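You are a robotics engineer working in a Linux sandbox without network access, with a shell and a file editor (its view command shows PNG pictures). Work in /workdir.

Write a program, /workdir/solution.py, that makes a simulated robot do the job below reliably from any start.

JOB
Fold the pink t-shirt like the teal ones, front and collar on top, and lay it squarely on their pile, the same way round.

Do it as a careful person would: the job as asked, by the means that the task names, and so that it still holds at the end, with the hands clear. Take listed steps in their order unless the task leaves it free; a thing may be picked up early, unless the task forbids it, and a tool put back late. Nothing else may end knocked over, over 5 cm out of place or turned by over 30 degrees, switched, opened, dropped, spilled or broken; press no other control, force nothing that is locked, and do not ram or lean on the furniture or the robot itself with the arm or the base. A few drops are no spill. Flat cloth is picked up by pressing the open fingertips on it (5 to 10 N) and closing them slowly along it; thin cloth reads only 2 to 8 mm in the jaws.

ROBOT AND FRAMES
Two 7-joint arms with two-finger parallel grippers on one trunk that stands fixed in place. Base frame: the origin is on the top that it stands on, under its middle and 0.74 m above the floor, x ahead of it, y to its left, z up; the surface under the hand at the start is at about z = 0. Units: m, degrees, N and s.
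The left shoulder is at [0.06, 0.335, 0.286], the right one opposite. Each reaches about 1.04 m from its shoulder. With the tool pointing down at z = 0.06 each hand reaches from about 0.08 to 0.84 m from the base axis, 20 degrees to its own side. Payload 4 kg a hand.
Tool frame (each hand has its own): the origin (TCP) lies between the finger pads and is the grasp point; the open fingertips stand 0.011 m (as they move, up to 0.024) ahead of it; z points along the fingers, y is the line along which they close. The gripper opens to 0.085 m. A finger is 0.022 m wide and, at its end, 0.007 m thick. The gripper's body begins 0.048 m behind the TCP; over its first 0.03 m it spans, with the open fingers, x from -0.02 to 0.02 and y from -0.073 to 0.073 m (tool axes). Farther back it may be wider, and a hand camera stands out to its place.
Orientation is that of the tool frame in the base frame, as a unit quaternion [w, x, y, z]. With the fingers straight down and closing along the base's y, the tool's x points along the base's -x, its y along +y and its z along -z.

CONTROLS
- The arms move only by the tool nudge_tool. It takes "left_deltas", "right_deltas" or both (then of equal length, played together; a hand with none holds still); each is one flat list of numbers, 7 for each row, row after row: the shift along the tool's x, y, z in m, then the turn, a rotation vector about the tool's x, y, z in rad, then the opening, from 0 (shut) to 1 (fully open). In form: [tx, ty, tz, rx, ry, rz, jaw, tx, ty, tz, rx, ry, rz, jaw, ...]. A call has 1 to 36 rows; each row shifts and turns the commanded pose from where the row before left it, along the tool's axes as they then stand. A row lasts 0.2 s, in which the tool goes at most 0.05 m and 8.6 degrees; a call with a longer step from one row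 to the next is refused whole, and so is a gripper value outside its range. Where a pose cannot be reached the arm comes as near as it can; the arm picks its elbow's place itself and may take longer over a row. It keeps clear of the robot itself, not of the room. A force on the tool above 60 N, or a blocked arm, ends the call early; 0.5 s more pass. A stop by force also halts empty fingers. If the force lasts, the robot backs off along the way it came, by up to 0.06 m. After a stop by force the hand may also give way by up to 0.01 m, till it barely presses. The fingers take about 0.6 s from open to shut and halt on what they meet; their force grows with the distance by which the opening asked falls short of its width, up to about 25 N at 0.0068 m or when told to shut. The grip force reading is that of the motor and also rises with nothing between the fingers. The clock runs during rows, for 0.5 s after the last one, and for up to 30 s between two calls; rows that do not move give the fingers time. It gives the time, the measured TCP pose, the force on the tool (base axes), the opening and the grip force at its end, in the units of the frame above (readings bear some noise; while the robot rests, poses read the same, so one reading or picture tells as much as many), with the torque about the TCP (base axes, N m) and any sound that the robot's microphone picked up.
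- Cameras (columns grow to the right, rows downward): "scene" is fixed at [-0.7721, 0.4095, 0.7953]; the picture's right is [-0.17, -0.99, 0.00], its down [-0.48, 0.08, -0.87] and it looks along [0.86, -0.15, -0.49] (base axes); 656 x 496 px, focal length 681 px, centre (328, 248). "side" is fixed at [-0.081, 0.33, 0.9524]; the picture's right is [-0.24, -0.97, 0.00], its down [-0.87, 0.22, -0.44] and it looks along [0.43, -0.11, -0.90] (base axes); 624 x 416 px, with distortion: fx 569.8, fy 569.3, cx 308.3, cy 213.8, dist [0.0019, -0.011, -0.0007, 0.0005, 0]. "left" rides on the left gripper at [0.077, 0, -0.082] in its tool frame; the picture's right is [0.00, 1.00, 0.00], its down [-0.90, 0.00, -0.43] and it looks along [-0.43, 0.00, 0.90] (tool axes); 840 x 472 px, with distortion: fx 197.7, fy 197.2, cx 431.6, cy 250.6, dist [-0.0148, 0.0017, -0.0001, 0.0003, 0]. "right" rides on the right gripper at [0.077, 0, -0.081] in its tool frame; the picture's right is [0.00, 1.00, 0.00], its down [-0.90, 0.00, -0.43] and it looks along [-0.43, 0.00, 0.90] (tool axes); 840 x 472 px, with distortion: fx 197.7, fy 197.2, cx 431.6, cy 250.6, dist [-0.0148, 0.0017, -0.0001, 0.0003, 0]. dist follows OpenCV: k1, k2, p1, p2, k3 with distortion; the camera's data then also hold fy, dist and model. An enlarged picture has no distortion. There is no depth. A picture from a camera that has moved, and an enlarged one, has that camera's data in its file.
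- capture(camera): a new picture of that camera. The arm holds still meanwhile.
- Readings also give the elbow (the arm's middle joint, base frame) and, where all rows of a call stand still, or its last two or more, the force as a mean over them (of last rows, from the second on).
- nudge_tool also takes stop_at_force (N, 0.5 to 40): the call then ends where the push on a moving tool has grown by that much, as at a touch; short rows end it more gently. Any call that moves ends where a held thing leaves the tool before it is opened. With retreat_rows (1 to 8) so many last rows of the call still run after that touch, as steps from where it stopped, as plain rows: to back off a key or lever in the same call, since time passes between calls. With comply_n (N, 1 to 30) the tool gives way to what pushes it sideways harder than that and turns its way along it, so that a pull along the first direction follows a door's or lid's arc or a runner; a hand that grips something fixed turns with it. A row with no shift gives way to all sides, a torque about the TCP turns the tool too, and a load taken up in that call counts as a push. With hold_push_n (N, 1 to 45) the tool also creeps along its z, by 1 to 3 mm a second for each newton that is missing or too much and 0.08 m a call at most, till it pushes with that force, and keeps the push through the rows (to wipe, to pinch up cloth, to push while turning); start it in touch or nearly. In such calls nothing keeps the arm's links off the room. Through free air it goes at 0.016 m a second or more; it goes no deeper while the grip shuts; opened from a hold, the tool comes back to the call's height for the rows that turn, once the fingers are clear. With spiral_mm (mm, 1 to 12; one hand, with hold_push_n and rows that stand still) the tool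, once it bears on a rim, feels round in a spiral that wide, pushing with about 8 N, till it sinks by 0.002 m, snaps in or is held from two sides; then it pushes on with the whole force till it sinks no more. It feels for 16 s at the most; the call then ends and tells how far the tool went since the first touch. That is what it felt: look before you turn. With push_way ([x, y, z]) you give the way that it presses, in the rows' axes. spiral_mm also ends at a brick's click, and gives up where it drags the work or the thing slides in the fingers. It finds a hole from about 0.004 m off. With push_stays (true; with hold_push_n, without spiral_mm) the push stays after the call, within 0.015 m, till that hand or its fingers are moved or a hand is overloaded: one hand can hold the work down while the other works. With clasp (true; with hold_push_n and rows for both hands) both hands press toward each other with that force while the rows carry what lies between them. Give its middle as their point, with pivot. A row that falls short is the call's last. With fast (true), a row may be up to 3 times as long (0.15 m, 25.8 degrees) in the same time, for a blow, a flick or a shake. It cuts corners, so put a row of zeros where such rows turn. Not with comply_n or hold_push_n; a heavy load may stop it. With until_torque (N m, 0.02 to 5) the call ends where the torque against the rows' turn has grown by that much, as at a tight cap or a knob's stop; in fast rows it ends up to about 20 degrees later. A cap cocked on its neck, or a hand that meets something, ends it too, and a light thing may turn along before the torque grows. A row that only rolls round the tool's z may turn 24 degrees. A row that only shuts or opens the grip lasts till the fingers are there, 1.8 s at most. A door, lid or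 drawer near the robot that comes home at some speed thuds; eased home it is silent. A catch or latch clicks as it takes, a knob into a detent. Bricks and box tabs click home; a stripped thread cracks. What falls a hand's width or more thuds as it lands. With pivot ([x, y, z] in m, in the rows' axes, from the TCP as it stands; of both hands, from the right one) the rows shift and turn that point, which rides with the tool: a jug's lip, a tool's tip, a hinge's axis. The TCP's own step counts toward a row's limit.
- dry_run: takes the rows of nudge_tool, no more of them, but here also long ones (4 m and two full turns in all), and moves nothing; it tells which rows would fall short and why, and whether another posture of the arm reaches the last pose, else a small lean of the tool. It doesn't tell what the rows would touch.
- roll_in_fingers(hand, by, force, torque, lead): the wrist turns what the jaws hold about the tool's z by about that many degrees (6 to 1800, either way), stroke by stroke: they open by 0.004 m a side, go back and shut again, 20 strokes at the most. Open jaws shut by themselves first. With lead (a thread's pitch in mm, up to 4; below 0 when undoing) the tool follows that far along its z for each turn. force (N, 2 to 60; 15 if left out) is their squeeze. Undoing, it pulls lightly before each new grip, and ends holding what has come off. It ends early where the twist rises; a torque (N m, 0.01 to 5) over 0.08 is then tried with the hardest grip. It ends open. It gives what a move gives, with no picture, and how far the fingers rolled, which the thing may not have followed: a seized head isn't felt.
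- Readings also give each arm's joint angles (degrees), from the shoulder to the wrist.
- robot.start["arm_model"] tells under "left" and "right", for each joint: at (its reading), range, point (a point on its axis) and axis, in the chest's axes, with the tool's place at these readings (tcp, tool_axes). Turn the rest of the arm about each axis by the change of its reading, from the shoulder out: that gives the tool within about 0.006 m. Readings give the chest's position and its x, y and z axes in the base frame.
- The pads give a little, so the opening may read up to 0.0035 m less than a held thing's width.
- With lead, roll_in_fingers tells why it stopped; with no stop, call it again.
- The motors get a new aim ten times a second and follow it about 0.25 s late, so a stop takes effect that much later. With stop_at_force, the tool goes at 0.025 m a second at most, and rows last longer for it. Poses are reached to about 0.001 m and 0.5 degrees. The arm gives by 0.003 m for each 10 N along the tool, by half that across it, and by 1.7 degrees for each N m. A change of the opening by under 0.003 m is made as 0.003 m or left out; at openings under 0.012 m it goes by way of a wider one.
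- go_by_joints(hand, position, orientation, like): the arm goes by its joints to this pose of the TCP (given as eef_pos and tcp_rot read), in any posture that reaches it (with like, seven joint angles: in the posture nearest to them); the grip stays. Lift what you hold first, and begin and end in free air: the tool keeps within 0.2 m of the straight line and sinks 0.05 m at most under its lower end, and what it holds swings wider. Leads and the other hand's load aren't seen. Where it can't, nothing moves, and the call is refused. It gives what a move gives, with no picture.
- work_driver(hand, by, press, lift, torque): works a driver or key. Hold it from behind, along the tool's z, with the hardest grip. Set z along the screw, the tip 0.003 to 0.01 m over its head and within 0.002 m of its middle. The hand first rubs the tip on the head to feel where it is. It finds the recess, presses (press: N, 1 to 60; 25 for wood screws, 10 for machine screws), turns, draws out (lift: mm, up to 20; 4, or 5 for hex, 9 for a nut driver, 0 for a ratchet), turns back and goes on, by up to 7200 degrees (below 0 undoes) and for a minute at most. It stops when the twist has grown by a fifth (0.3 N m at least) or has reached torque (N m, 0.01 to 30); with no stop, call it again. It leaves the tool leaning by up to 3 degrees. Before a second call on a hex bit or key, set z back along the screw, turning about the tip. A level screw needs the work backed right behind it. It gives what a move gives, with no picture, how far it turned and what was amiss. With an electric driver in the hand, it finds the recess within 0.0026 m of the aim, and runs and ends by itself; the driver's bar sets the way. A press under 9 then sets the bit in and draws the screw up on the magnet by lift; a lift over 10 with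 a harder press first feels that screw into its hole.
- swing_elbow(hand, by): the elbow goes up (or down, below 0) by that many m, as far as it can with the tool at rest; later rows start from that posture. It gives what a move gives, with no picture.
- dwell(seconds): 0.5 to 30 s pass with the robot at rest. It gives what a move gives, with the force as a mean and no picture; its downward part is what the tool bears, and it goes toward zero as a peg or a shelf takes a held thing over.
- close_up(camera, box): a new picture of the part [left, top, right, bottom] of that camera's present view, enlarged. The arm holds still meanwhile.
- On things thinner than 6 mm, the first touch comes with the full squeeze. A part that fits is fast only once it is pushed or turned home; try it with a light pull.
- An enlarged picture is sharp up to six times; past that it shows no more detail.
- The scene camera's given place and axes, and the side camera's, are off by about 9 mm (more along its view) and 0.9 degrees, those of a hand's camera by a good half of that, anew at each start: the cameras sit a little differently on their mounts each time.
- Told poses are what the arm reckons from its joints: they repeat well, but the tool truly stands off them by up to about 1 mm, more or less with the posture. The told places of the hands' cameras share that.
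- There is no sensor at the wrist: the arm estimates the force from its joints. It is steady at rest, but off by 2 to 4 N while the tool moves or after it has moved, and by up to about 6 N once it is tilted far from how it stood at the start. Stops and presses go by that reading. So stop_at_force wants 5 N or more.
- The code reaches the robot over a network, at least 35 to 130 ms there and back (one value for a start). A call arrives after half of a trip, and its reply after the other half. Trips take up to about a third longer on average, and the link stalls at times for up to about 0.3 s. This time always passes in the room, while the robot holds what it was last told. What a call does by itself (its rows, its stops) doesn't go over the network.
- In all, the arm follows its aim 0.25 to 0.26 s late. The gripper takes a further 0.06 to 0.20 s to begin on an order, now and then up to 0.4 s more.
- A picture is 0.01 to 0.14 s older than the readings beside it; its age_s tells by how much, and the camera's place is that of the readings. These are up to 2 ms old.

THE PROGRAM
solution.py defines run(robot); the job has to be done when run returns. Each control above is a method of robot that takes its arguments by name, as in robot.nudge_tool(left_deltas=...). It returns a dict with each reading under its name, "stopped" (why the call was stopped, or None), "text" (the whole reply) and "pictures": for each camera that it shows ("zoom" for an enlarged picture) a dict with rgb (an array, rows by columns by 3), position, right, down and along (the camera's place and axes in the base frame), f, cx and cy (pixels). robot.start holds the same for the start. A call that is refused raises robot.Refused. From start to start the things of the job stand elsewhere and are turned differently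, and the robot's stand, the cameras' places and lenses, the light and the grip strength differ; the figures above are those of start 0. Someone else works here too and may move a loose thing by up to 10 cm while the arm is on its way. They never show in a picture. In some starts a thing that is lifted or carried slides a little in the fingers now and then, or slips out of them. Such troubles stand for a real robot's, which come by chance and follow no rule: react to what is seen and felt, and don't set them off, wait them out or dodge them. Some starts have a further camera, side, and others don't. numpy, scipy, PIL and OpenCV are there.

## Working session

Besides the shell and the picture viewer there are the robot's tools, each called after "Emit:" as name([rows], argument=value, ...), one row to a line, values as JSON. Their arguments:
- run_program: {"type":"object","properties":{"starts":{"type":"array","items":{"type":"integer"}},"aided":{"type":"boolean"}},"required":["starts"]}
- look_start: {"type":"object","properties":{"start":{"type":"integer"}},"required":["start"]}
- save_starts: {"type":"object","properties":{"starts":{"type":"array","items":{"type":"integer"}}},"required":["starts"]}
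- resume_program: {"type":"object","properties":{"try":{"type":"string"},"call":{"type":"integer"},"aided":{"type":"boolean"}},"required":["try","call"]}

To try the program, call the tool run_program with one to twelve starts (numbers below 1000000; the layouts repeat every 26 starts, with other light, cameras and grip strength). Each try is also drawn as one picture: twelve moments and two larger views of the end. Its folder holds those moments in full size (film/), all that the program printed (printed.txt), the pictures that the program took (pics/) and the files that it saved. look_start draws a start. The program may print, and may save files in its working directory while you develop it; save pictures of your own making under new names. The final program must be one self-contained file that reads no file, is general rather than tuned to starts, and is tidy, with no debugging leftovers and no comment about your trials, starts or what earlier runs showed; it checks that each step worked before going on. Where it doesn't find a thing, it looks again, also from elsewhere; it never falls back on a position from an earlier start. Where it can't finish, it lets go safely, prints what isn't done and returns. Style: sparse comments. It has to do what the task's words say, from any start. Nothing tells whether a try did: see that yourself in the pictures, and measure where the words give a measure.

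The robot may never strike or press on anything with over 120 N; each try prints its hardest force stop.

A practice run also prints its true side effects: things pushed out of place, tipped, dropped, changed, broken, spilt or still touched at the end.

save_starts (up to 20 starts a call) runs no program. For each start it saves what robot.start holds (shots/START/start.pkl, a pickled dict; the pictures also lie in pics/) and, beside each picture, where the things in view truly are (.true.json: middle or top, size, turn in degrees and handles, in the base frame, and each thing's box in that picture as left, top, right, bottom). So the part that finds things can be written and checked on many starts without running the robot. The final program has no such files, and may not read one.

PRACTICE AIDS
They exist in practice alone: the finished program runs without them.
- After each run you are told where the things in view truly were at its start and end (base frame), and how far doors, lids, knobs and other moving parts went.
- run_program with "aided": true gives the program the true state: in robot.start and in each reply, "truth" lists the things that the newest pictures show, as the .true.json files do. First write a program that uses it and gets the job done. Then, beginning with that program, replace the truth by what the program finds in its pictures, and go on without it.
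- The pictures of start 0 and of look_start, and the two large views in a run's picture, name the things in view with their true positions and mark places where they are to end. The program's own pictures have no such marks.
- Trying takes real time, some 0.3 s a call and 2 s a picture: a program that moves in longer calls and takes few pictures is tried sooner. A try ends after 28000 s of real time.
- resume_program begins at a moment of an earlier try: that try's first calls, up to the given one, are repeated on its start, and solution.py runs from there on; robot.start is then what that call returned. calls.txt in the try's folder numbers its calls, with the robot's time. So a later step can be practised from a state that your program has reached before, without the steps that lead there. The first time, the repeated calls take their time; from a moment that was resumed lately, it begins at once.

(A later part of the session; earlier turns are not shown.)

Emit:
run_program(starts=[130,150,136,141,142,155,138,146,148,133,152,140])

```text
start 130: the program ran to its end; ended at 236 s after 72 calls; force stops 0; side effects: none; picture: runs/016_start130/film.png
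truly, at the start (base frame, m): pink t-shirt middle [0.183, 0.16, 0.028], its own corners (two of the hem, then the upper outer ends) [[0.125, 0.19, 0.002], [0.136, 0.099, 0.002], [0.161, 0.066, 0.001], [0.156, 0.249, 0.001]], the middle of its top edge [0.277, 0.121, 0.002], 21% lying open; folded teal t-shirt middle [0.248, -0.147, 0.031], turned -65.0 degrees; folded teal t-shirt middle [0.255, -0.141, 0.01], turned -67.0 degrees
truly, at the end (base frame, m): pink t-shirt middle [0.238, -0.147, 0.056], its own corners (two of the hem, then the upper outer ends) [[0.314, -0.106, 0.043], [0.329, -0.136, 0.051], [0.249, -0.093, 0.055], [0.262, -0.162, 0.048]], the middle of its top edge [0.343, -0.096, 0.043], 28% lying open; folded teal t-shirt middle [0.248, -0.147, 0.031], turned -65.0 degrees; folded teal t-shirt middle [0.255, -0.141, 0.01], turned -67.0 degrees
truly, parts that move: pink mailer right inner wall turns from 90 (shut) to 0 (open) degrees: 0 at the start, 0 to 0 on the way, 0 at the end; pink mailer right front ear turns from 90 (shut) to 0 (open) degrees: -0 at the start, -0 to -0 on the way, -0 at the end; pink mailer right wall top turns from 90 (shut) to 0 (open) degrees: 0 at the start, 0 to 0 on the way, 0 at the end; pink mailer right outer wall turns from 90 (shut) to 0 (open) degrees: -0 at the start, -0 to -0 on the way, -0 at the end
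done None ['ends', 'hem', 'half', 'pile'] 1420

start 150: the program ran to its end; ended at 300 s after 96 calls; force stops 0; side effects: none; picture: runs/016_start150/film.png
truly, at the start (base frame, m): pink t-shirt middle [0.238, 0.168, 0.028], its own corners (two of the hem, then the upper outer ends) [[0.173, 0.18, 0.002], [0.21, 0.096, 0.002], [0.243, 0.072, 0.001], [0.186, 0.246, 0.001]], the middle of its top edge [0.339, 0.157, 0.002], 21% lying open; folded teal t-shirt middle [0.217, -0.105, 0.031], turned -69.0 degrees; folded teal t-shirt middle [0.225, -0.096, 0.01], turned -71.0 degrees; wrapped brownie middle [0.705, 0.1, 0.014], turned -90.0 degrees
truly, at the end (base frame, m): pink t-shirt middle [0.217, -0.11, 0.058], its own corners (two of the hem, then the upper outer ends) [[0.319, -0.101, 0.043], [0.306, -0.099, 0.048], [0.224, -0.062, 0.061], [0.232, -0.114, 0.043]], the middle of its top edge [0.314, -0.058, 0.051], 26% lying open; folded teal t-shirt middle [0.217, -0.105, 0.031], turned -69.0 degrees; folded teal t-shirt middle [0.225, -0.096, 0.01], turned -71.0 degrees
truly, parts that move: pink mailer right inner wall turns from 90 (shut) to 0 (open) degrees: 0 at the start, 0 to 0 on the way, 0 at the end; pink mailer right front ear turns from 90 (shut) to 0 (open) degrees: -0 at the start, -0 to -0 on the way, -0 at the end; pink mailer right wall top turns from 90 (shut) to 0 (open) degrees: 0 at the start, 0 to 0 on the way, 0 at the end; pink mailer right outer wall turns from 90 (shut) to 0 (open) degrees: -0 at the start, -0 to -0 on the way, -0 at the end; pink mailer right back ear turns from 90 (shut) to 0 (open) degrees: 0 at the start, 0 to 0 on the way, 0 at the end
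done None ['ends', 'shoulders', 'ends', 'hem', 'half', 'pile'] 1761

start 136: the program ran to its end; ended at 222 s after 73 calls; force stops 0; side effects: none; picture: runs/016_start136/film.png
truly, at the start (base frame, m): pink t-shirt middle [0.249, -0.205, 0.028], its own corners (two of the hem, then the upper outer ends) [[0.307, -0.235, 0.002], [0.296, -0.144, 0.002], [0.272, -0.111, 0.001], [0.276, -0.294, 0.001]], the middle of its top edge [0.155, -0.165, 0.002], 20% lying open; folded teal t-shirt middle [0.237, 0.098, 0.031], turned 76.0 degrees; folded teal t-shirt middle [0.228, 0.098, 0.01], turned 74.0 degrees
truly, at the end (base frame, m): pink t-shirt middle [0.247, 0.095, 0.055], its own corners (two of the hem, then the upper outer ends) [[0.169, 0.112, 0.043], [0.184, 0.146, 0.053], [0.204, 0.071, 0.055], [0.246, 0.138, 0.042]], the middle of its top edge [0.131, 0.119, 0.043], 29% lying open; folded teal t-shirt middle [0.237, 0.098, 0.031], turned 76.0 degrees; folded teal t-shirt middle [0.228, 0.098, 0.01], turned 74.0 degrees
done None ['ends', 'hem', 'half', 'pile'] 1385

start 141: the program ran to its end; ended at 206 s after 72 calls; force stops 0; side effects: none; picture: runs/016_start141/film.png
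truly, at the start (base frame, m): pink t-shirt middle [0.177, 0.015, 0.028], its own corners (two of the hem, then the upper outer ends) [[0.184, -0.05, 0.002], [0.254, 0.008, 0.002], [0.268, 0.047, 0.001], [0.117, -0.056, 0.001]], the middle of its top edge [0.16, 0.116, 0.002], 20% lying open; folded teal t-shirt middle [0.433, 0.31, 0.031], turned 20.0 degrees; folded teal t-shirt middle [0.424, 0.313, 0.01], turned 17.0 degrees
truly, at the end (base frame, m): pink t-shirt middle [0.471, 0.264, 0.051], its own corners (two of the hem, then the upper outer ends) [[0.48, 0.299, 0.055], [0.487, 0.189, 0.003], [0.43, 0.27, 0.051], [0.482, 0.33, 0.058]], the middle of its top edge [0.424, 0.4, 0.043], 31% lying open; folded teal t-shirt middle [0.433, 0.31, 0.031], turned 20.0 degrees; folded teal t-shirt middle [0.424, 0.313, 0.01], turned 17.0 degrees
truly, parts that move: pink mailer right inner wall turns from 90 (shut) to 0 (open) degrees: 0 at the start, 0 to 0 on the way, 0 at the end; pink mailer right wall top turns from 90 (shut) to 0 (open) degrees: 0 at the start, 0 to 0 on the way, 0 at the end; pink mailer right outer wall turns from 90 (shut) to 0 (open) degrees: -0 at the start, -0 to -0 on the way, -0 at the end; pink mailer right front ear turns from 90 (shut) to 0 (open) degrees: -0 at the start, -0 to -0 on the way, -0 at the end
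done the pink shirt is not finished: its edges are off those of the pile; it is not the size of the others; it is not square ['ends', 'hem', 'half', 'pile'] 1187

start 142: the program ran to its end; ended at 221 s after 80 calls; force stops 0; side effects: class tee is still touched; picture: runs/016_start142/film.png
truly, at the start (base frame, m): pink t-shirt middle [0.177, 0.084, 0.028], its own corners (two of the hem, then the upper outer ends) [[0.114, 0.101, 0.002], [0.144, 0.014, 0.002], [0.175, -0.013, 0.001], [0.131, 0.165, 0.001]], the middle of its top edge [0.277, 0.065, 0.002], 21% lying open; wrapped brownie middle [0.705, 0.0, 0.014], turned -90.0 degrees; folded teal t-shirt middle [0.262, -0.307, 0.031], turned -92.0 degrees; folded teal t-shirt middle [0.272, -0.306, 0.01], turned -95.0 degrees
truly, at the end (base frame, m): pink t-shirt middle [0.208, -0.318, 0.055], its own corners (two of the hem, then the upper outer ends) [[0.14, -0.296, 0.036], [0.233, -0.28, 0.05], [0.252, -0.285, 0.042], [0.269, -0.361, 0.051]], the middle of its top edge [0.354, -0.325, 0.043], 30% lying open; folded teal t-shirt middle [0.262, -0.307, 0.031], turned -92.0 degrees; folded teal t-shirt middle [0.272, -0.306, 0.01], turned -95.0 degrees
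truly, parts that move: pink mailer right inner wall turns from 90 (shut) to 0 (open) degrees: 0 at the start, 0 to 0 on the way, 0 at the end; pink mailer right front ear turns from 90 (shut) to 0 (open) degrees: -0 at the start, -0 to -0 on the way, -0 at the end; pink mailer right wall top turns from 90 (shut) to 0 (open) degrees: 0 at the start, 0 to 0 on the way, 0 at the end; pink mailer right outer wall turns from 90 (shut) to 0 (open) degrees: -0 at the start, -0 to -0 on the way, -0 at the end; pink mailer right back ear turns from 90 (shut) to 0 (open) degrees: 0 at the start, 0 to 0 on the way, 0 at the end
done the pink shirt is not finished: its edges are off those of the pile; it is not the size of the others; it is not square ['ends', 'hem', 'half', 'pile'] 1642

start 155: the program ran to its end; ended at 205 s after 79 calls; force stops 0; side effects: class tee is still touched; picture: runs/016_start155/film.png
truly, at the start (base frame, m): pink t-shirt middle [0.187, 0.154, 0.028], its own corners (two of the hem, then the upper outer ends) [[0.136, 0.194, 0.002], [0.13, 0.102, 0.002], [0.148, 0.065, 0.001], [0.177, 0.246, 0.001]], the middle of its top edge [0.272, 0.097, 0.002], 20% lying open; wrapped brownie middle [0.705, 0.0, 0.014], turned -90.0 degrees
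truly, at the end (base frame, m): pink t-shirt middle [0.224, -0.349, 0.057], its own corners (two of the hem, then the upper outer ends) [[0.183, -0.428, 0.046], [0.133, -0.322, 0.025], [0.287, -0.335, 0.065], [0.267, -0.404, 0.043]], the middle of its top edge [0.375, -0.384, 0.042], 31% lying open; folded teal t-shirt middle [0.262, -0.366, 0.031], turned -100.0 degrees; folded teal t-shirt middle [0.272, -0.368, 0.01], turned -103.0 degrees
truly, parts that move: pink mailer right inner wall turns from 90 (shut) to 0 (open) degrees: 0 at the start, 0 to 0 on the way, 0 at the end; pink mailer right wall top turns from 90 (shut) to 0 (open) degrees: 0 at the start, 0 to 0 on the way, 0 at the end; pink mailer right front ear turns from 90 (shut) to 0 (open) degrees: -0 at the start, -0 to -0 on the way, -0 at the end; pink mailer right outer wall turns from 90 (shut) to 0 (open) degrees: -0 at the start, -0 to -0 on the way, -0 at the end; pink mailer right back ear turns from 90 (shut) to 0 (open) degrees: 0 at the start, 0 to 0 on the way, 0 at the end; pink mailer right lid wing turns from 90 (shut) to 0 (open) degrees: 0 at the start, 0 to 0 on the way, 0 at the end
done the pink shirt is not finished: its edges are off those of the pile; it is not the size of the others; it is not square ['ends', 'hem', 'half', 'pile'] 1266

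start 138: the program ran to its end; ended at 352 s after 116 calls; force stops 0; side effects: none; picture: runs/016_start138/film.png
truly, at the start (base frame, m): pink t-shirt middle [0.205, -0.194, 0.028], its own corners (two of the hem, then the upper outer ends) [[0.27, -0.191, 0.002], [0.215, -0.117, 0.002], [0.178, -0.101, 0.001], [0.273, -0.258, 0.001]], the middle of its top edge [0.103, -0.206, 0.002], 20% lying open; folded teal t-shirt middle [0.269, 0.111, 0.031], turned 78.0 degrees; folded teal t-shirt middle [0.259, 0.113, 0.01], turned 75.0 degrees
truly, at the end (base frame, m): pink t-shirt middle [0.331, 0.09, 0.051], its own corners (two of the hem, then the upper outer ends) [[0.409, 0.116, 0.002], [0.383, 0.087, 0.031], [0.259, 0.08, 0.058], [0.304, 0.132, 0.043]], the middle of its top edge [0.187, 0.111, 0.043], 29% lying open; folded teal t-shirt middle [0.269, 0.111, 0.031], turned 78.0 degrees; folded teal t-shirt middle [0.259, 0.113, 0.01], turned 75.0 degrees
done the pink shirt is not finished: its edges are off those of the pile; it is not the size of the others; it is not square; its collar is not in the middle of the collar end; it is not smooth ['ends', 'hem', 'half', 'ends', 'hem', 'half', 'pile'] 2002

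start 146: the program ran to its end; ended at 213 s after 72 calls; force stops 0; side effects: none; picture: runs/016_start146/film.png
truly, at the start (base frame, m): pink t-shirt middle [0.248, -0.128, 0.028], its own corners (two of the hem, then the upper outer ends) [[0.313, -0.14, 0.002], [0.276, -0.056, 0.002], [0.243, -0.032, 0.001], [0.3, -0.206, 0.001]], the middle of its top edge [0.147, -0.117, 0.002], 20% lying open; folded teal t-shirt middle [0.295, 0.147, 0.031], turned 90.0 degrees; folded teal t-shirt middle [0.285, 0.144, 0.01], turned 88.0 degrees
truly, at the end (base frame, m): pink t-shirt middle [0.316, 0.151, 0.059], its own corners (two of the hem, then the upper outer ends) [[0.258, 0.176, 0.043], [0.232, 0.166, 0.048], [0.279, 0.122, 0.064], [0.296, 0.168, 0.043]], the middle of its top edge [0.192, 0.14, 0.043], 27% lying open; folded teal t-shirt middle [0.295, 0.147, 0.031], turned 90.0 degrees; folded teal t-shirt middle [0.285, 0.144, 0.01], turned 88.0 degrees
truly, parts that move: pink mailer right inner wall turns from 90 (shut) to 0 (open) degrees: 0 at the start, 0 to 0 on the way, 0 at the end
done the pink shirt is not finished: it is not the size of the others ['ends', 'hem', 'half', 'pile'] 1225

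start 148: the program ran to its end; ended at 211 s after 70 calls; force stops 0; side effects: none; picture: runs/016_start148/film.png
truly, at the start (base frame, m): pink t-shirt middle [0.24, 0.249, 0.028], its own corners (two of the hem, then the upper outer ends) [[0.175, 0.258, 0.002], [0.214, 0.176, 0.002], [0.248, 0.153, 0.001], [0.185, 0.325, 0.001]], the middle of its top edge [0.341, 0.241, 0.002], 21% lying open; wrapped brownie middle [0.705, 0.1, 0.014], turned -90.0 degrees; folded teal t-shirt middle [0.255, -0.118, 0.031], turned -110.0 degrees; folded teal t-shirt middle [0.264, -0.115, 0.01], turned -113.0 degrees
truly, at the end (base frame, m): pink t-shirt middle [0.239, -0.115, 0.054], its own corners (two of the hem, then the upper outer ends) [[0.343, -0.119, 0.043], [0.31, -0.152, 0.043], [0.276, -0.091, 0.042], [0.256, -0.159, 0.058]], the middle of its top edge [0.349, -0.149, 0.044], 29% lying open; folded teal t-shirt middle [0.255, -0.118, 0.031], turned -110.0 degrees; folded teal t-shirt middle [0.264, -0.115, 0.01], turned -113.0 degrees
truly, parts that move: pink mailer right inner wall turns from 90 (shut) to 0 (open) degrees: 0 at the start, 0 to 0 on the way, 0 at the end; pink mailer right wall top turns from 90 (shut) to 0 (open) degrees: 0 at the start, 0 to 0 on the way, 0 at the end; pink mailer right outer wall turns from 90 (shut) to 0 (open) degrees: -0 at the start, -0 to -0 on the way, -0 at the end; pink mailer right back ear turns from 90 (shut) to 0 (open) degrees: 0 at the start, 0 to 0 on the way, 0 at the end; pink mailer right front ear turns from 90 (shut) to 0 (open) degrees: -0 at the start, -0 to -0 on the way, -0 at the end
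done None ['ends', 'hem', 'half', 'pile'] 1230

start 133: the program ran to its end; ended at 264 s after 86 calls; force stops 0; side effects: none; picture: runs/016_start133/film.png
truly, at the start (base frame, m): pink t-shirt middle [0.222, -0.273, 0.028], its own corners (two of the hem, then the upper outer ends) [[0.275, -0.312, 0.002], [0.278, -0.22, 0.002], [0.258, -0.184, 0.001], [0.235, -0.366, 0.001]], the middle of its top edge [0.135, -0.22, 0.002], 20% lying open; folded teal t-shirt middle [0.282, 0.097, 0.031], turned 87.0 degrees; folded teal t-shirt middle [0.272, 0.096, 0.01], turned 85.0 degrees
truly, at the end (base frame, m): pink t-shirt middle [0.296, 0.094, 0.057], its own corners (two of the hem, then the upper outer ends) [[0.216, 0.096, 0.044], [0.225, 0.134, 0.058], [0.256, 0.058, 0.058], [0.289, 0.129, 0.042]], the middle of its top edge [0.182, 0.1, 0.045], 28% lying open; folded teal t-shirt middle [0.282, 0.097, 0.031], turned 87.0 degrees; folded teal t-shirt middle [0.272, 0.096, 0.01], turned 85.0 degrees
truly, parts that move: pink mailer right inner wall turns from 90 (shut) to 0 (open) degrees: 0 at the start, 0 to 0 on the way, 0 at the end
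done None ['ends', 'side', 'hem', 'half', 'pile'] 1630

start 152: the program ran to its end; ended at 456 s after 144 calls; force stops 0; side effects: none; picture: runs/016_start152/film.png
truly, at the start (base frame, m): pink t-shirt middle [0.25, -0.195, 0.028], its own corners (two of the hem, then the upper outer ends) [[0.315, -0.204, 0.002], [0.275, -0.122, 0.002], [0.241, -0.099, 0.001], [0.305, -0.271, 0.001]], the middle of its top edge [0.148, -0.188, 0.002], 21% lying open; folded teal t-shirt middle [0.26, 0.065, 0.031], turned 122.0 degrees; folded teal t-shirt middle [0.255, 0.06, 0.01], turned 120.0 degrees
truly, at the end (base frame, m): pink t-shirt middle [0.254, 0.074, 0.054], its own corners (two of the hem, then the upper outer ends) [[0.185, -0.028, 0.047], [0.173, 0.026, 0.043], [0.252, 0.057, 0.042], [0.214, 0.094, 0.052]], the middle of its top edge [0.165, 0.017, 0.051], 28% lying open; folded teal t-shirt middle [0.245, 0.068, 0.031], turned 124.0 degrees; folded teal t-shirt middle [0.242, 0.062, 0.01], turned 122.0 degrees
done None ['ends', 'ends', 'shoulders', 'hem', 'hem', 'ends', 'hem', 'half', 'pile'] 2484

start 140: the program ran to its end; ended at 214 s after 72 calls; force stops 0; side effects: none; picture: runs/016_start140/film.png
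truly, at the start (base frame, m): pink t-shirt middle [0.281, -0.281, 0.028], its own corners (two of the hem, then the upper outer ends) [[0.332, -0.321, 0.002], [0.338, -0.229, 0.002], [0.32, -0.192, 0.001], [0.291, -0.373, 0.001]], the middle of its top edge [0.195, -0.224, 0.002], 21% lying open
truly, at the end (base frame, m): pink t-shirt middle [0.218, 0.141, 0.055], its own corners (two of the hem, then the upper outer ends) [[0.135, 0.133, 0.045], [0.131, 0.167, 0.044], [0.188, 0.107, 0.043], [0.188, 0.188, 0.059]], the middle of its top edge [0.101, 0.131, 0.043], 28% lying open; folded teal t-shirt middle [0.207, 0.135, 0.031], turned 93.0 degrees; folded teal t-shirt middle [0.196, 0.129, 0.01], turned 90.0 degrees
truly, parts that move: pink mailer right inner wall turns from 90 (shut) to 0 (open) degrees: 0 at the start, 0 to 0 on the way, 0 at the end
done None ['ends', 'hem', 'half', 'pile'] 1507
```

```bash
cd /workdir; for d in runs/016_*; do echo "== $d"; grep -E "STOP|REFUSED|NOROUTE|SHORT|missed|again|back|no hover|moved" $d/log.txt | cut -c1-330; done; cat tmp/an1.py tmp/fin.py tmp/an3.py tmp/lib.py
```

```text
== runs/016_start130
== runs/016_start133
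== runs/016_start136
== runs/016_start138
[108|689] STOP t: 107.6
[287|1801] STOP t: 287.2
== runs/016_start140
== runs/016_start141
== runs/016_start142
[112|725] STOP t: 111.8
== runs/016_start146
== runs/016_start148
== runs/016_start150
== runs/016_start152
[213|1423] STOP t: 213.3
[257|1653] STOP t: 256.8
[288|1763] STOP t: 288.2
[292|1806] again ['left'] | o [0.0, 3.2] tip [[0.369, 0.018, 0.027], [0.513, -0.1, 0.009]] F [[0, 0, 2], [1, 1, 6]] q3 [-0.1, 1.2] None
[298|1854] STOP t: 297.6
[310|1939] STOP t: 310.5
== runs/016_start155
exec(open('/workdir/tmp/lib.py').read())
import re,ast
np.set_printoptions(suppress=True,linewidth=200)
def rec(l):
    m=re.search(r'\| o (\[.*?\]) tip (\[\[.*?\]\]) F',l); return np.array(ast.literal_eval(m[1])),np.array(ast.literal_eval(m[2]))
for D in sorted(glob.glob(f'/workdir/runs/{sys.argv[1]}_start*')):
    L=[l for l in open(D+'/log.txt') if l[0]=='[']; piles=sorted(glob.glob(D+'/k*_pile.pkl')); n=0
    for i,l in enumerate(L):
        if ' pile plan ' not in l: continue
        nx=lambda w:next(x for x in L[i:] if x.split()[1]==w)
        if n>=len(piles): continue
        f=piles[n]; n+=1; k=int(os.path.basename(f)[1:3]); hf=[x for x in sorted(glob.glob(D+'/k*_half.pkl')) if int(os.path.basename(x)[1:3])<k][-1]
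        d=load(hf); c=Cloth(d['V'],d['spot'],d['edges']); h=Half(c,Front(c))
        if not h.found: print(D,'nohalf'); continue
        o,t=rec(nx('pinched')); o2,_=rec(nx('stretched')); o3,t3=rec(nx('laid'))
        g=local(t,h.pose); cr=g[:,1].argmin(); e=load(f); c2=Cloth(e['V'],e['spot'],e['edges'],PILE_TOP+0.012); fr=Front(c2); w=flaws(c2,fr,e['pile']); e3=local(t3,e['pile'])
        if not fr.found: print(D,'nofront'); continue
        ch=local(place(CHERRY,fr.pose),e['pile'])[1]; ch0=local(place(CHERRY,Front(c).pose),h.pose)[1]
        print(D[-3:],HANDS[cr],'crease',g[cr].round(3),o[cr],o2[cr],o3[cr],'collar',g[1-cr].round(3),o[1-cr],o2[1-cr],o3[1-cr],'end',e3[cr].round(3),e3[1-cr].round(3),'low',flaws.last[1],'cherry',round(ch,3),'grew',round(ch-flaws.last[1]-ch0,3),'sh',round(h.shoulders[np.sign(g[0,0])],3),'hem',round(h.ends[np.sign(g[0,0])],3),'turn',round(np.degrees(wrap(e['pile'][2]-h.pose[2]))))
# fin.py RUN starts : half state and final state, big
exec(open('/workdir/tmp/lib.py').read())
ims=[]
for s in sys.argv[2:]:
    fs=sorted(glob.glob(f'/workdir/runs/{sys.argv[1]}_start{s}/k*_pile.pkl'))
    if not fs: continue
    d=load(fs[-1]); l=np.dstack(np.meshgrid(np.linspace(-0.16,0.16,400),np.linspace(0.16,-0.16,400))); xy=place(l,d['pile'])
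    v=min(d['V'],key=lambda v:dist(v.eye[:2],d['pile'][:2])); u,w=v.pixels(np.dstack([xy,xy[...,0]*0+0.06])); im=cv2.remap(v.rgb[...,::-1].copy(),u,w,1)
    cv2.polylines(im,[np.int32((FOLDED*[1,-1]+0.16)*1250)],True,(0,255,255)); ims.append(label(im,s))
sheet(ims,4)
exec(open('/workdir/tmp/lib.py').read())
import re,ast
np.set_printoptions(suppress=True,linewidth=200)
def rec(l):
    m=re.search(r'\| o (\[.*?\]) tip (\[\[.*?\]\]) F',l); return np.array(ast.literal_eval(m[1])),np.array(ast.literal_eval(m[2]))
ims=[]
for D in sorted(glob.glob(f'/workdir/runs/{sys.argv[1]}_start*')):
    L=[l for l in open(D+'/log.txt') if l[0]=='[']; K=sorted(glob.glob(D+'/k*.pkl')); halves=[f for f in K if 'half' in f]; n=0
    for i,l in enumerate(L):
        if ' half plan ' not in l or n>=len(halves): continue
        f=halves[n]; n+=1
        if 'no hover' in ''.join(L[i:i+6]): continue
        nx=lambda w:next(x for x in L[i:] if x.split()[1]==w)
        prev=[x for x in K[:K.index(f)] if 'pilelook' not in x][-1]
        d=load(prev); c=Cloth(d['V'],d['spot'],d['edges']); fr=Front(c)
        if Half(c,fr).found: continue
        fit=Fit.best(c); o,t=rec(nx('pinched')); e=load(f); c2=Cloth(e['V'],e['spot'],e['edges']); h=Half(c2,Front(c2))
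        if not h.found: print(D,'nohalf'); continue
        g=local(t,fit.pose); k=np.argsort(-g[:,0]); g=g[k]-[0,local(c.print.mean(0),fit.pose)[1]-PRINT[1]]
        gf=local(t,fr.pose)[k] if fr.found else np.zeros((2,2))
        sh=np.array([h.shoulders[1],h.shoulders[-1]]); en=np.array([h.ends[1],h.ends[-1]])
        print(D[-3:],os.path.basename(prev)[:3],'by cup',g.round(3).ravel(),'by front',gf.round(3).ravel(),'o',o[k],'sh',sh.round(3),'mean',sh.mean().round(4),'sum',(sh.mean()+gf[:,1].mean()).round(4),'hem',en.round(3),'skew',round(h.skew,3),'turn f-fit',round(wrap(fr.pose[2]-fit.pose[2]),3) if fr.found else None,'x',fit.x[3:].round(3))
        R=0.27; l=np.dstack(np.meshgrid(np.linspace(-R,R,380),np.linspace(R,-R,380))); xy=place(l,fit.pose)
        v=min(d['V'],key=lambda v:dist(v.eye[:2],fit.pose[:2])); u,w=v.pixels(np.dstack([xy,xy[...,0]*0+0.004])); im=cv2.remap(v.rgb[...,::-1].copy(),u,w,1)
        for p in local(t,fit.pose): p=((p*[1,-1]+R)*190/R).astype(int); cv2.rectangle(im,tuple(p-[8,12]),tuple(p+[8,12]),(0,255,0),1)
        ims.append(label(im,f'{D[-3:]} {sh.round(3)}'))
sheet(ims,5)
import pickle,time,glob,json,sys,os
exec(''.join(open(f).read() for f in sorted(glob.glob('/workdir/src/[a-d]_*.py'))))
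def pic(f):
    p=json.load(open(f[:-3]+'json')); p['rgb']=cv2.imread(f)[...,::-1].copy(); return p
FIX=np.vstack([POST]+[[[0.06,y,z,0.052] for z in np.arange(0.03,0.35,0.04)] for y in (0.335,-0.335)])
def looks(run,s):
    out=[]
    for f in sorted(glob.glob(f'/workdir/runs/{run}_start{s}/v*_left.jpg')):
        tag=f.split('_')[-2]
        if tag[0]!='L' and tag!='first': continue
        n=int(os.path.basename(f)[1:3]); g=glob.glob(f'/workdir/runs/{run}_start{s}/v{n+1:02d}_*_right.jpg')[0]
        a,b=pic(f),pic(g); out.append((tag.lstrip('L'),[View(a,'left',FIX),View(b,'right',FIX)],b))
    return out
def show(im):  # map -> picture with x up, y to the left
    return np.ascontiguousarray(np.swapaxes(im,0,1)[::-1,::-1])
def colour(v,g,z=0.003):
    u,w=v.pixels(np.dstack([g.xy,g.xy[...,0]*0+z])); return cv2.remap(v.rgb[...,::-1],u,w,cv2.INTER_LINEAR)
def sheet(ims,cols,f='/workdir/tmp/m.jpg'):
    ims=list(ims)+[ims[0]*0]*(-len(ims)%cols); cv2.imwrite(f,np.vstack([np.hstack(ims[i:i+cols]) for i in range(0,len(ims),cols)]))
def load(f):
    d=pickle.load(open(f,'rb')); V=[]
    for v in d['views']:
        rgb=cv2.imdecode(v['jpg'],1)[...,::-1].copy(); k=v['k']; A=v['told'][1]
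        x=View(dict(rgb=rgb,position=v['told'][0],right=A[:,0],down=A[:,1],along=A[:,2],f=k[0,0],fy=k[1,1],cx=k[0,2],cy=k[1,2],dist=v['lens']),v['hand'])
        x.clear=np.unpackbits(v['clear'])[:x.clear.size].reshape(x.clear.shape); x.correct(v['error']); V.append(x)
    d['V']=V; d['tag']=os.path.basename(f)[:-4]; return d
def label(im,text):
    for k,l in enumerate(text.split('|')): cv2.putText(im,l,(2,12+13*k),0,.42,(0,0,0),3); cv2.putText(im,l,(2,12+13*k),0,.42,(0,255,255))
    return im
```

```bash
cd /workdir; python3 tmp/fin.py 016 130 150 136 141 142 155 138 146 148 133 152 140; python3 tmp/an1.py 016
```

```text
130 right crease [0.088 0.006] 5.5 3.3 3.3 collar [0.09  0.188] 6.8 4.4 4.0 end [ 0.073 -0.11 ] [0.071 0.078] low -0.125 cherry -0.036 grew 0.013 sh 0.209 hem 0.209 turn 42
133 right crease [0.09  0.007] 6.0 4.4 4.4 collar [0.088 0.191] 4.4 4.4 4.4 end [ 0.066 -0.105] [0.066 0.085] low -0.12 cherry -0.036 grew 0.015 sh 0.201 hem 0.203 turn -1
136 right crease [0.09  0.007] 8.4 4.8 4.3 collar [0.091 0.189] 8.8 4.8 4.8 end [ 0.073 -0.105] [0.072 0.087] low -0.118 cherry -0.037 grew 0.012 sh 0.205 hem 0.208 turn 95
138 right crease [0.09  0.003] 5.8 2.9 2.9 collar [0.091 0.19 ] 2.5 2.5 2.2 end [ 0.074 -0.106] [0.073 0.087] low -0.177 cherry -0.057 grew 0.058 sh 0.195 hem 0.213 turn 92
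140 right crease [-0.089  0.008] 4.8 4.8 4.8 collar [-0.09   0.189] 7.2 6.8 6.4 end [-0.067 -0.11 ] [-0.066  0.079] low -0.119 cherry -0.034 grew 0.008 sh 0.207 hem 0.211 turn 48
141 right crease [-0.091  0.007] 6.2 2.7 2.7 collar [-0.089  0.191] 2.7 2.7 2.3 end [-0.073 -0.107] [-0.072  0.086] low -0.16 cherry -0.052 grew 0.037 sh 0.198 hem 0.203 turn 95
142 right crease [-0.09   0.003] 6.5 3.1 3.1 collar [-0.09   0.192] 2.8 2.8 2.8 end [-0.071 -0.109] [-0.073  0.087] low -0.154 cherry -0.045 grew 0.04 sh 0.2 hem 0.205 turn -32
146 right crease [0.091 0.006] 5.1 4.7 4.4 collar [0.091 0.186] 5.1 4.4 4.4 end [ 0.072 -0.114] [0.073 0.074] low -0.13 cherry -0.034 grew 0.02 sh 0.211 hem 0.213 turn 108
148 left crease [-0.091  0.006] 5.9 5.6 5.6 collar [-0.091  0.188] 5.9 5.9 5.9 end [-0.067 -0.109] [-0.067  0.084] low -0.122 cherry -0.038 grew 0.011 sh 0.201 hem 0.201 turn 40
150 left crease [0.09  0.004] 2.0 2.0 2.0 collar [0.087 0.188] 5.6 3.6 3.6 end [ 0.073 -0.107] [0.073 0.082] low -0.112 cherry -0.038 grew 0.002 sh 0.204 hem 0.202 turn 52
152 left crease [-0.09   0.011] 4.0 3.5 3.5 collar [-0.09   0.194] 4.5 4.0 4.0 end [-0.067 -0.105] [-0.067  0.085] low -0.115 cherry -0.046 grew 0.001 sh 0.196 hem 0.211 turn -132
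155 right crease [0.091 0.002] 2.0 2.0 2.0 collar [0.09  0.193] 3.2 2.8 2.4 end [ 0.074 -0.109] [0.071 0.088] low -0.167 cherry -0.037 grew 0.057 sh 0.202 hem 0.211 turn -71
```

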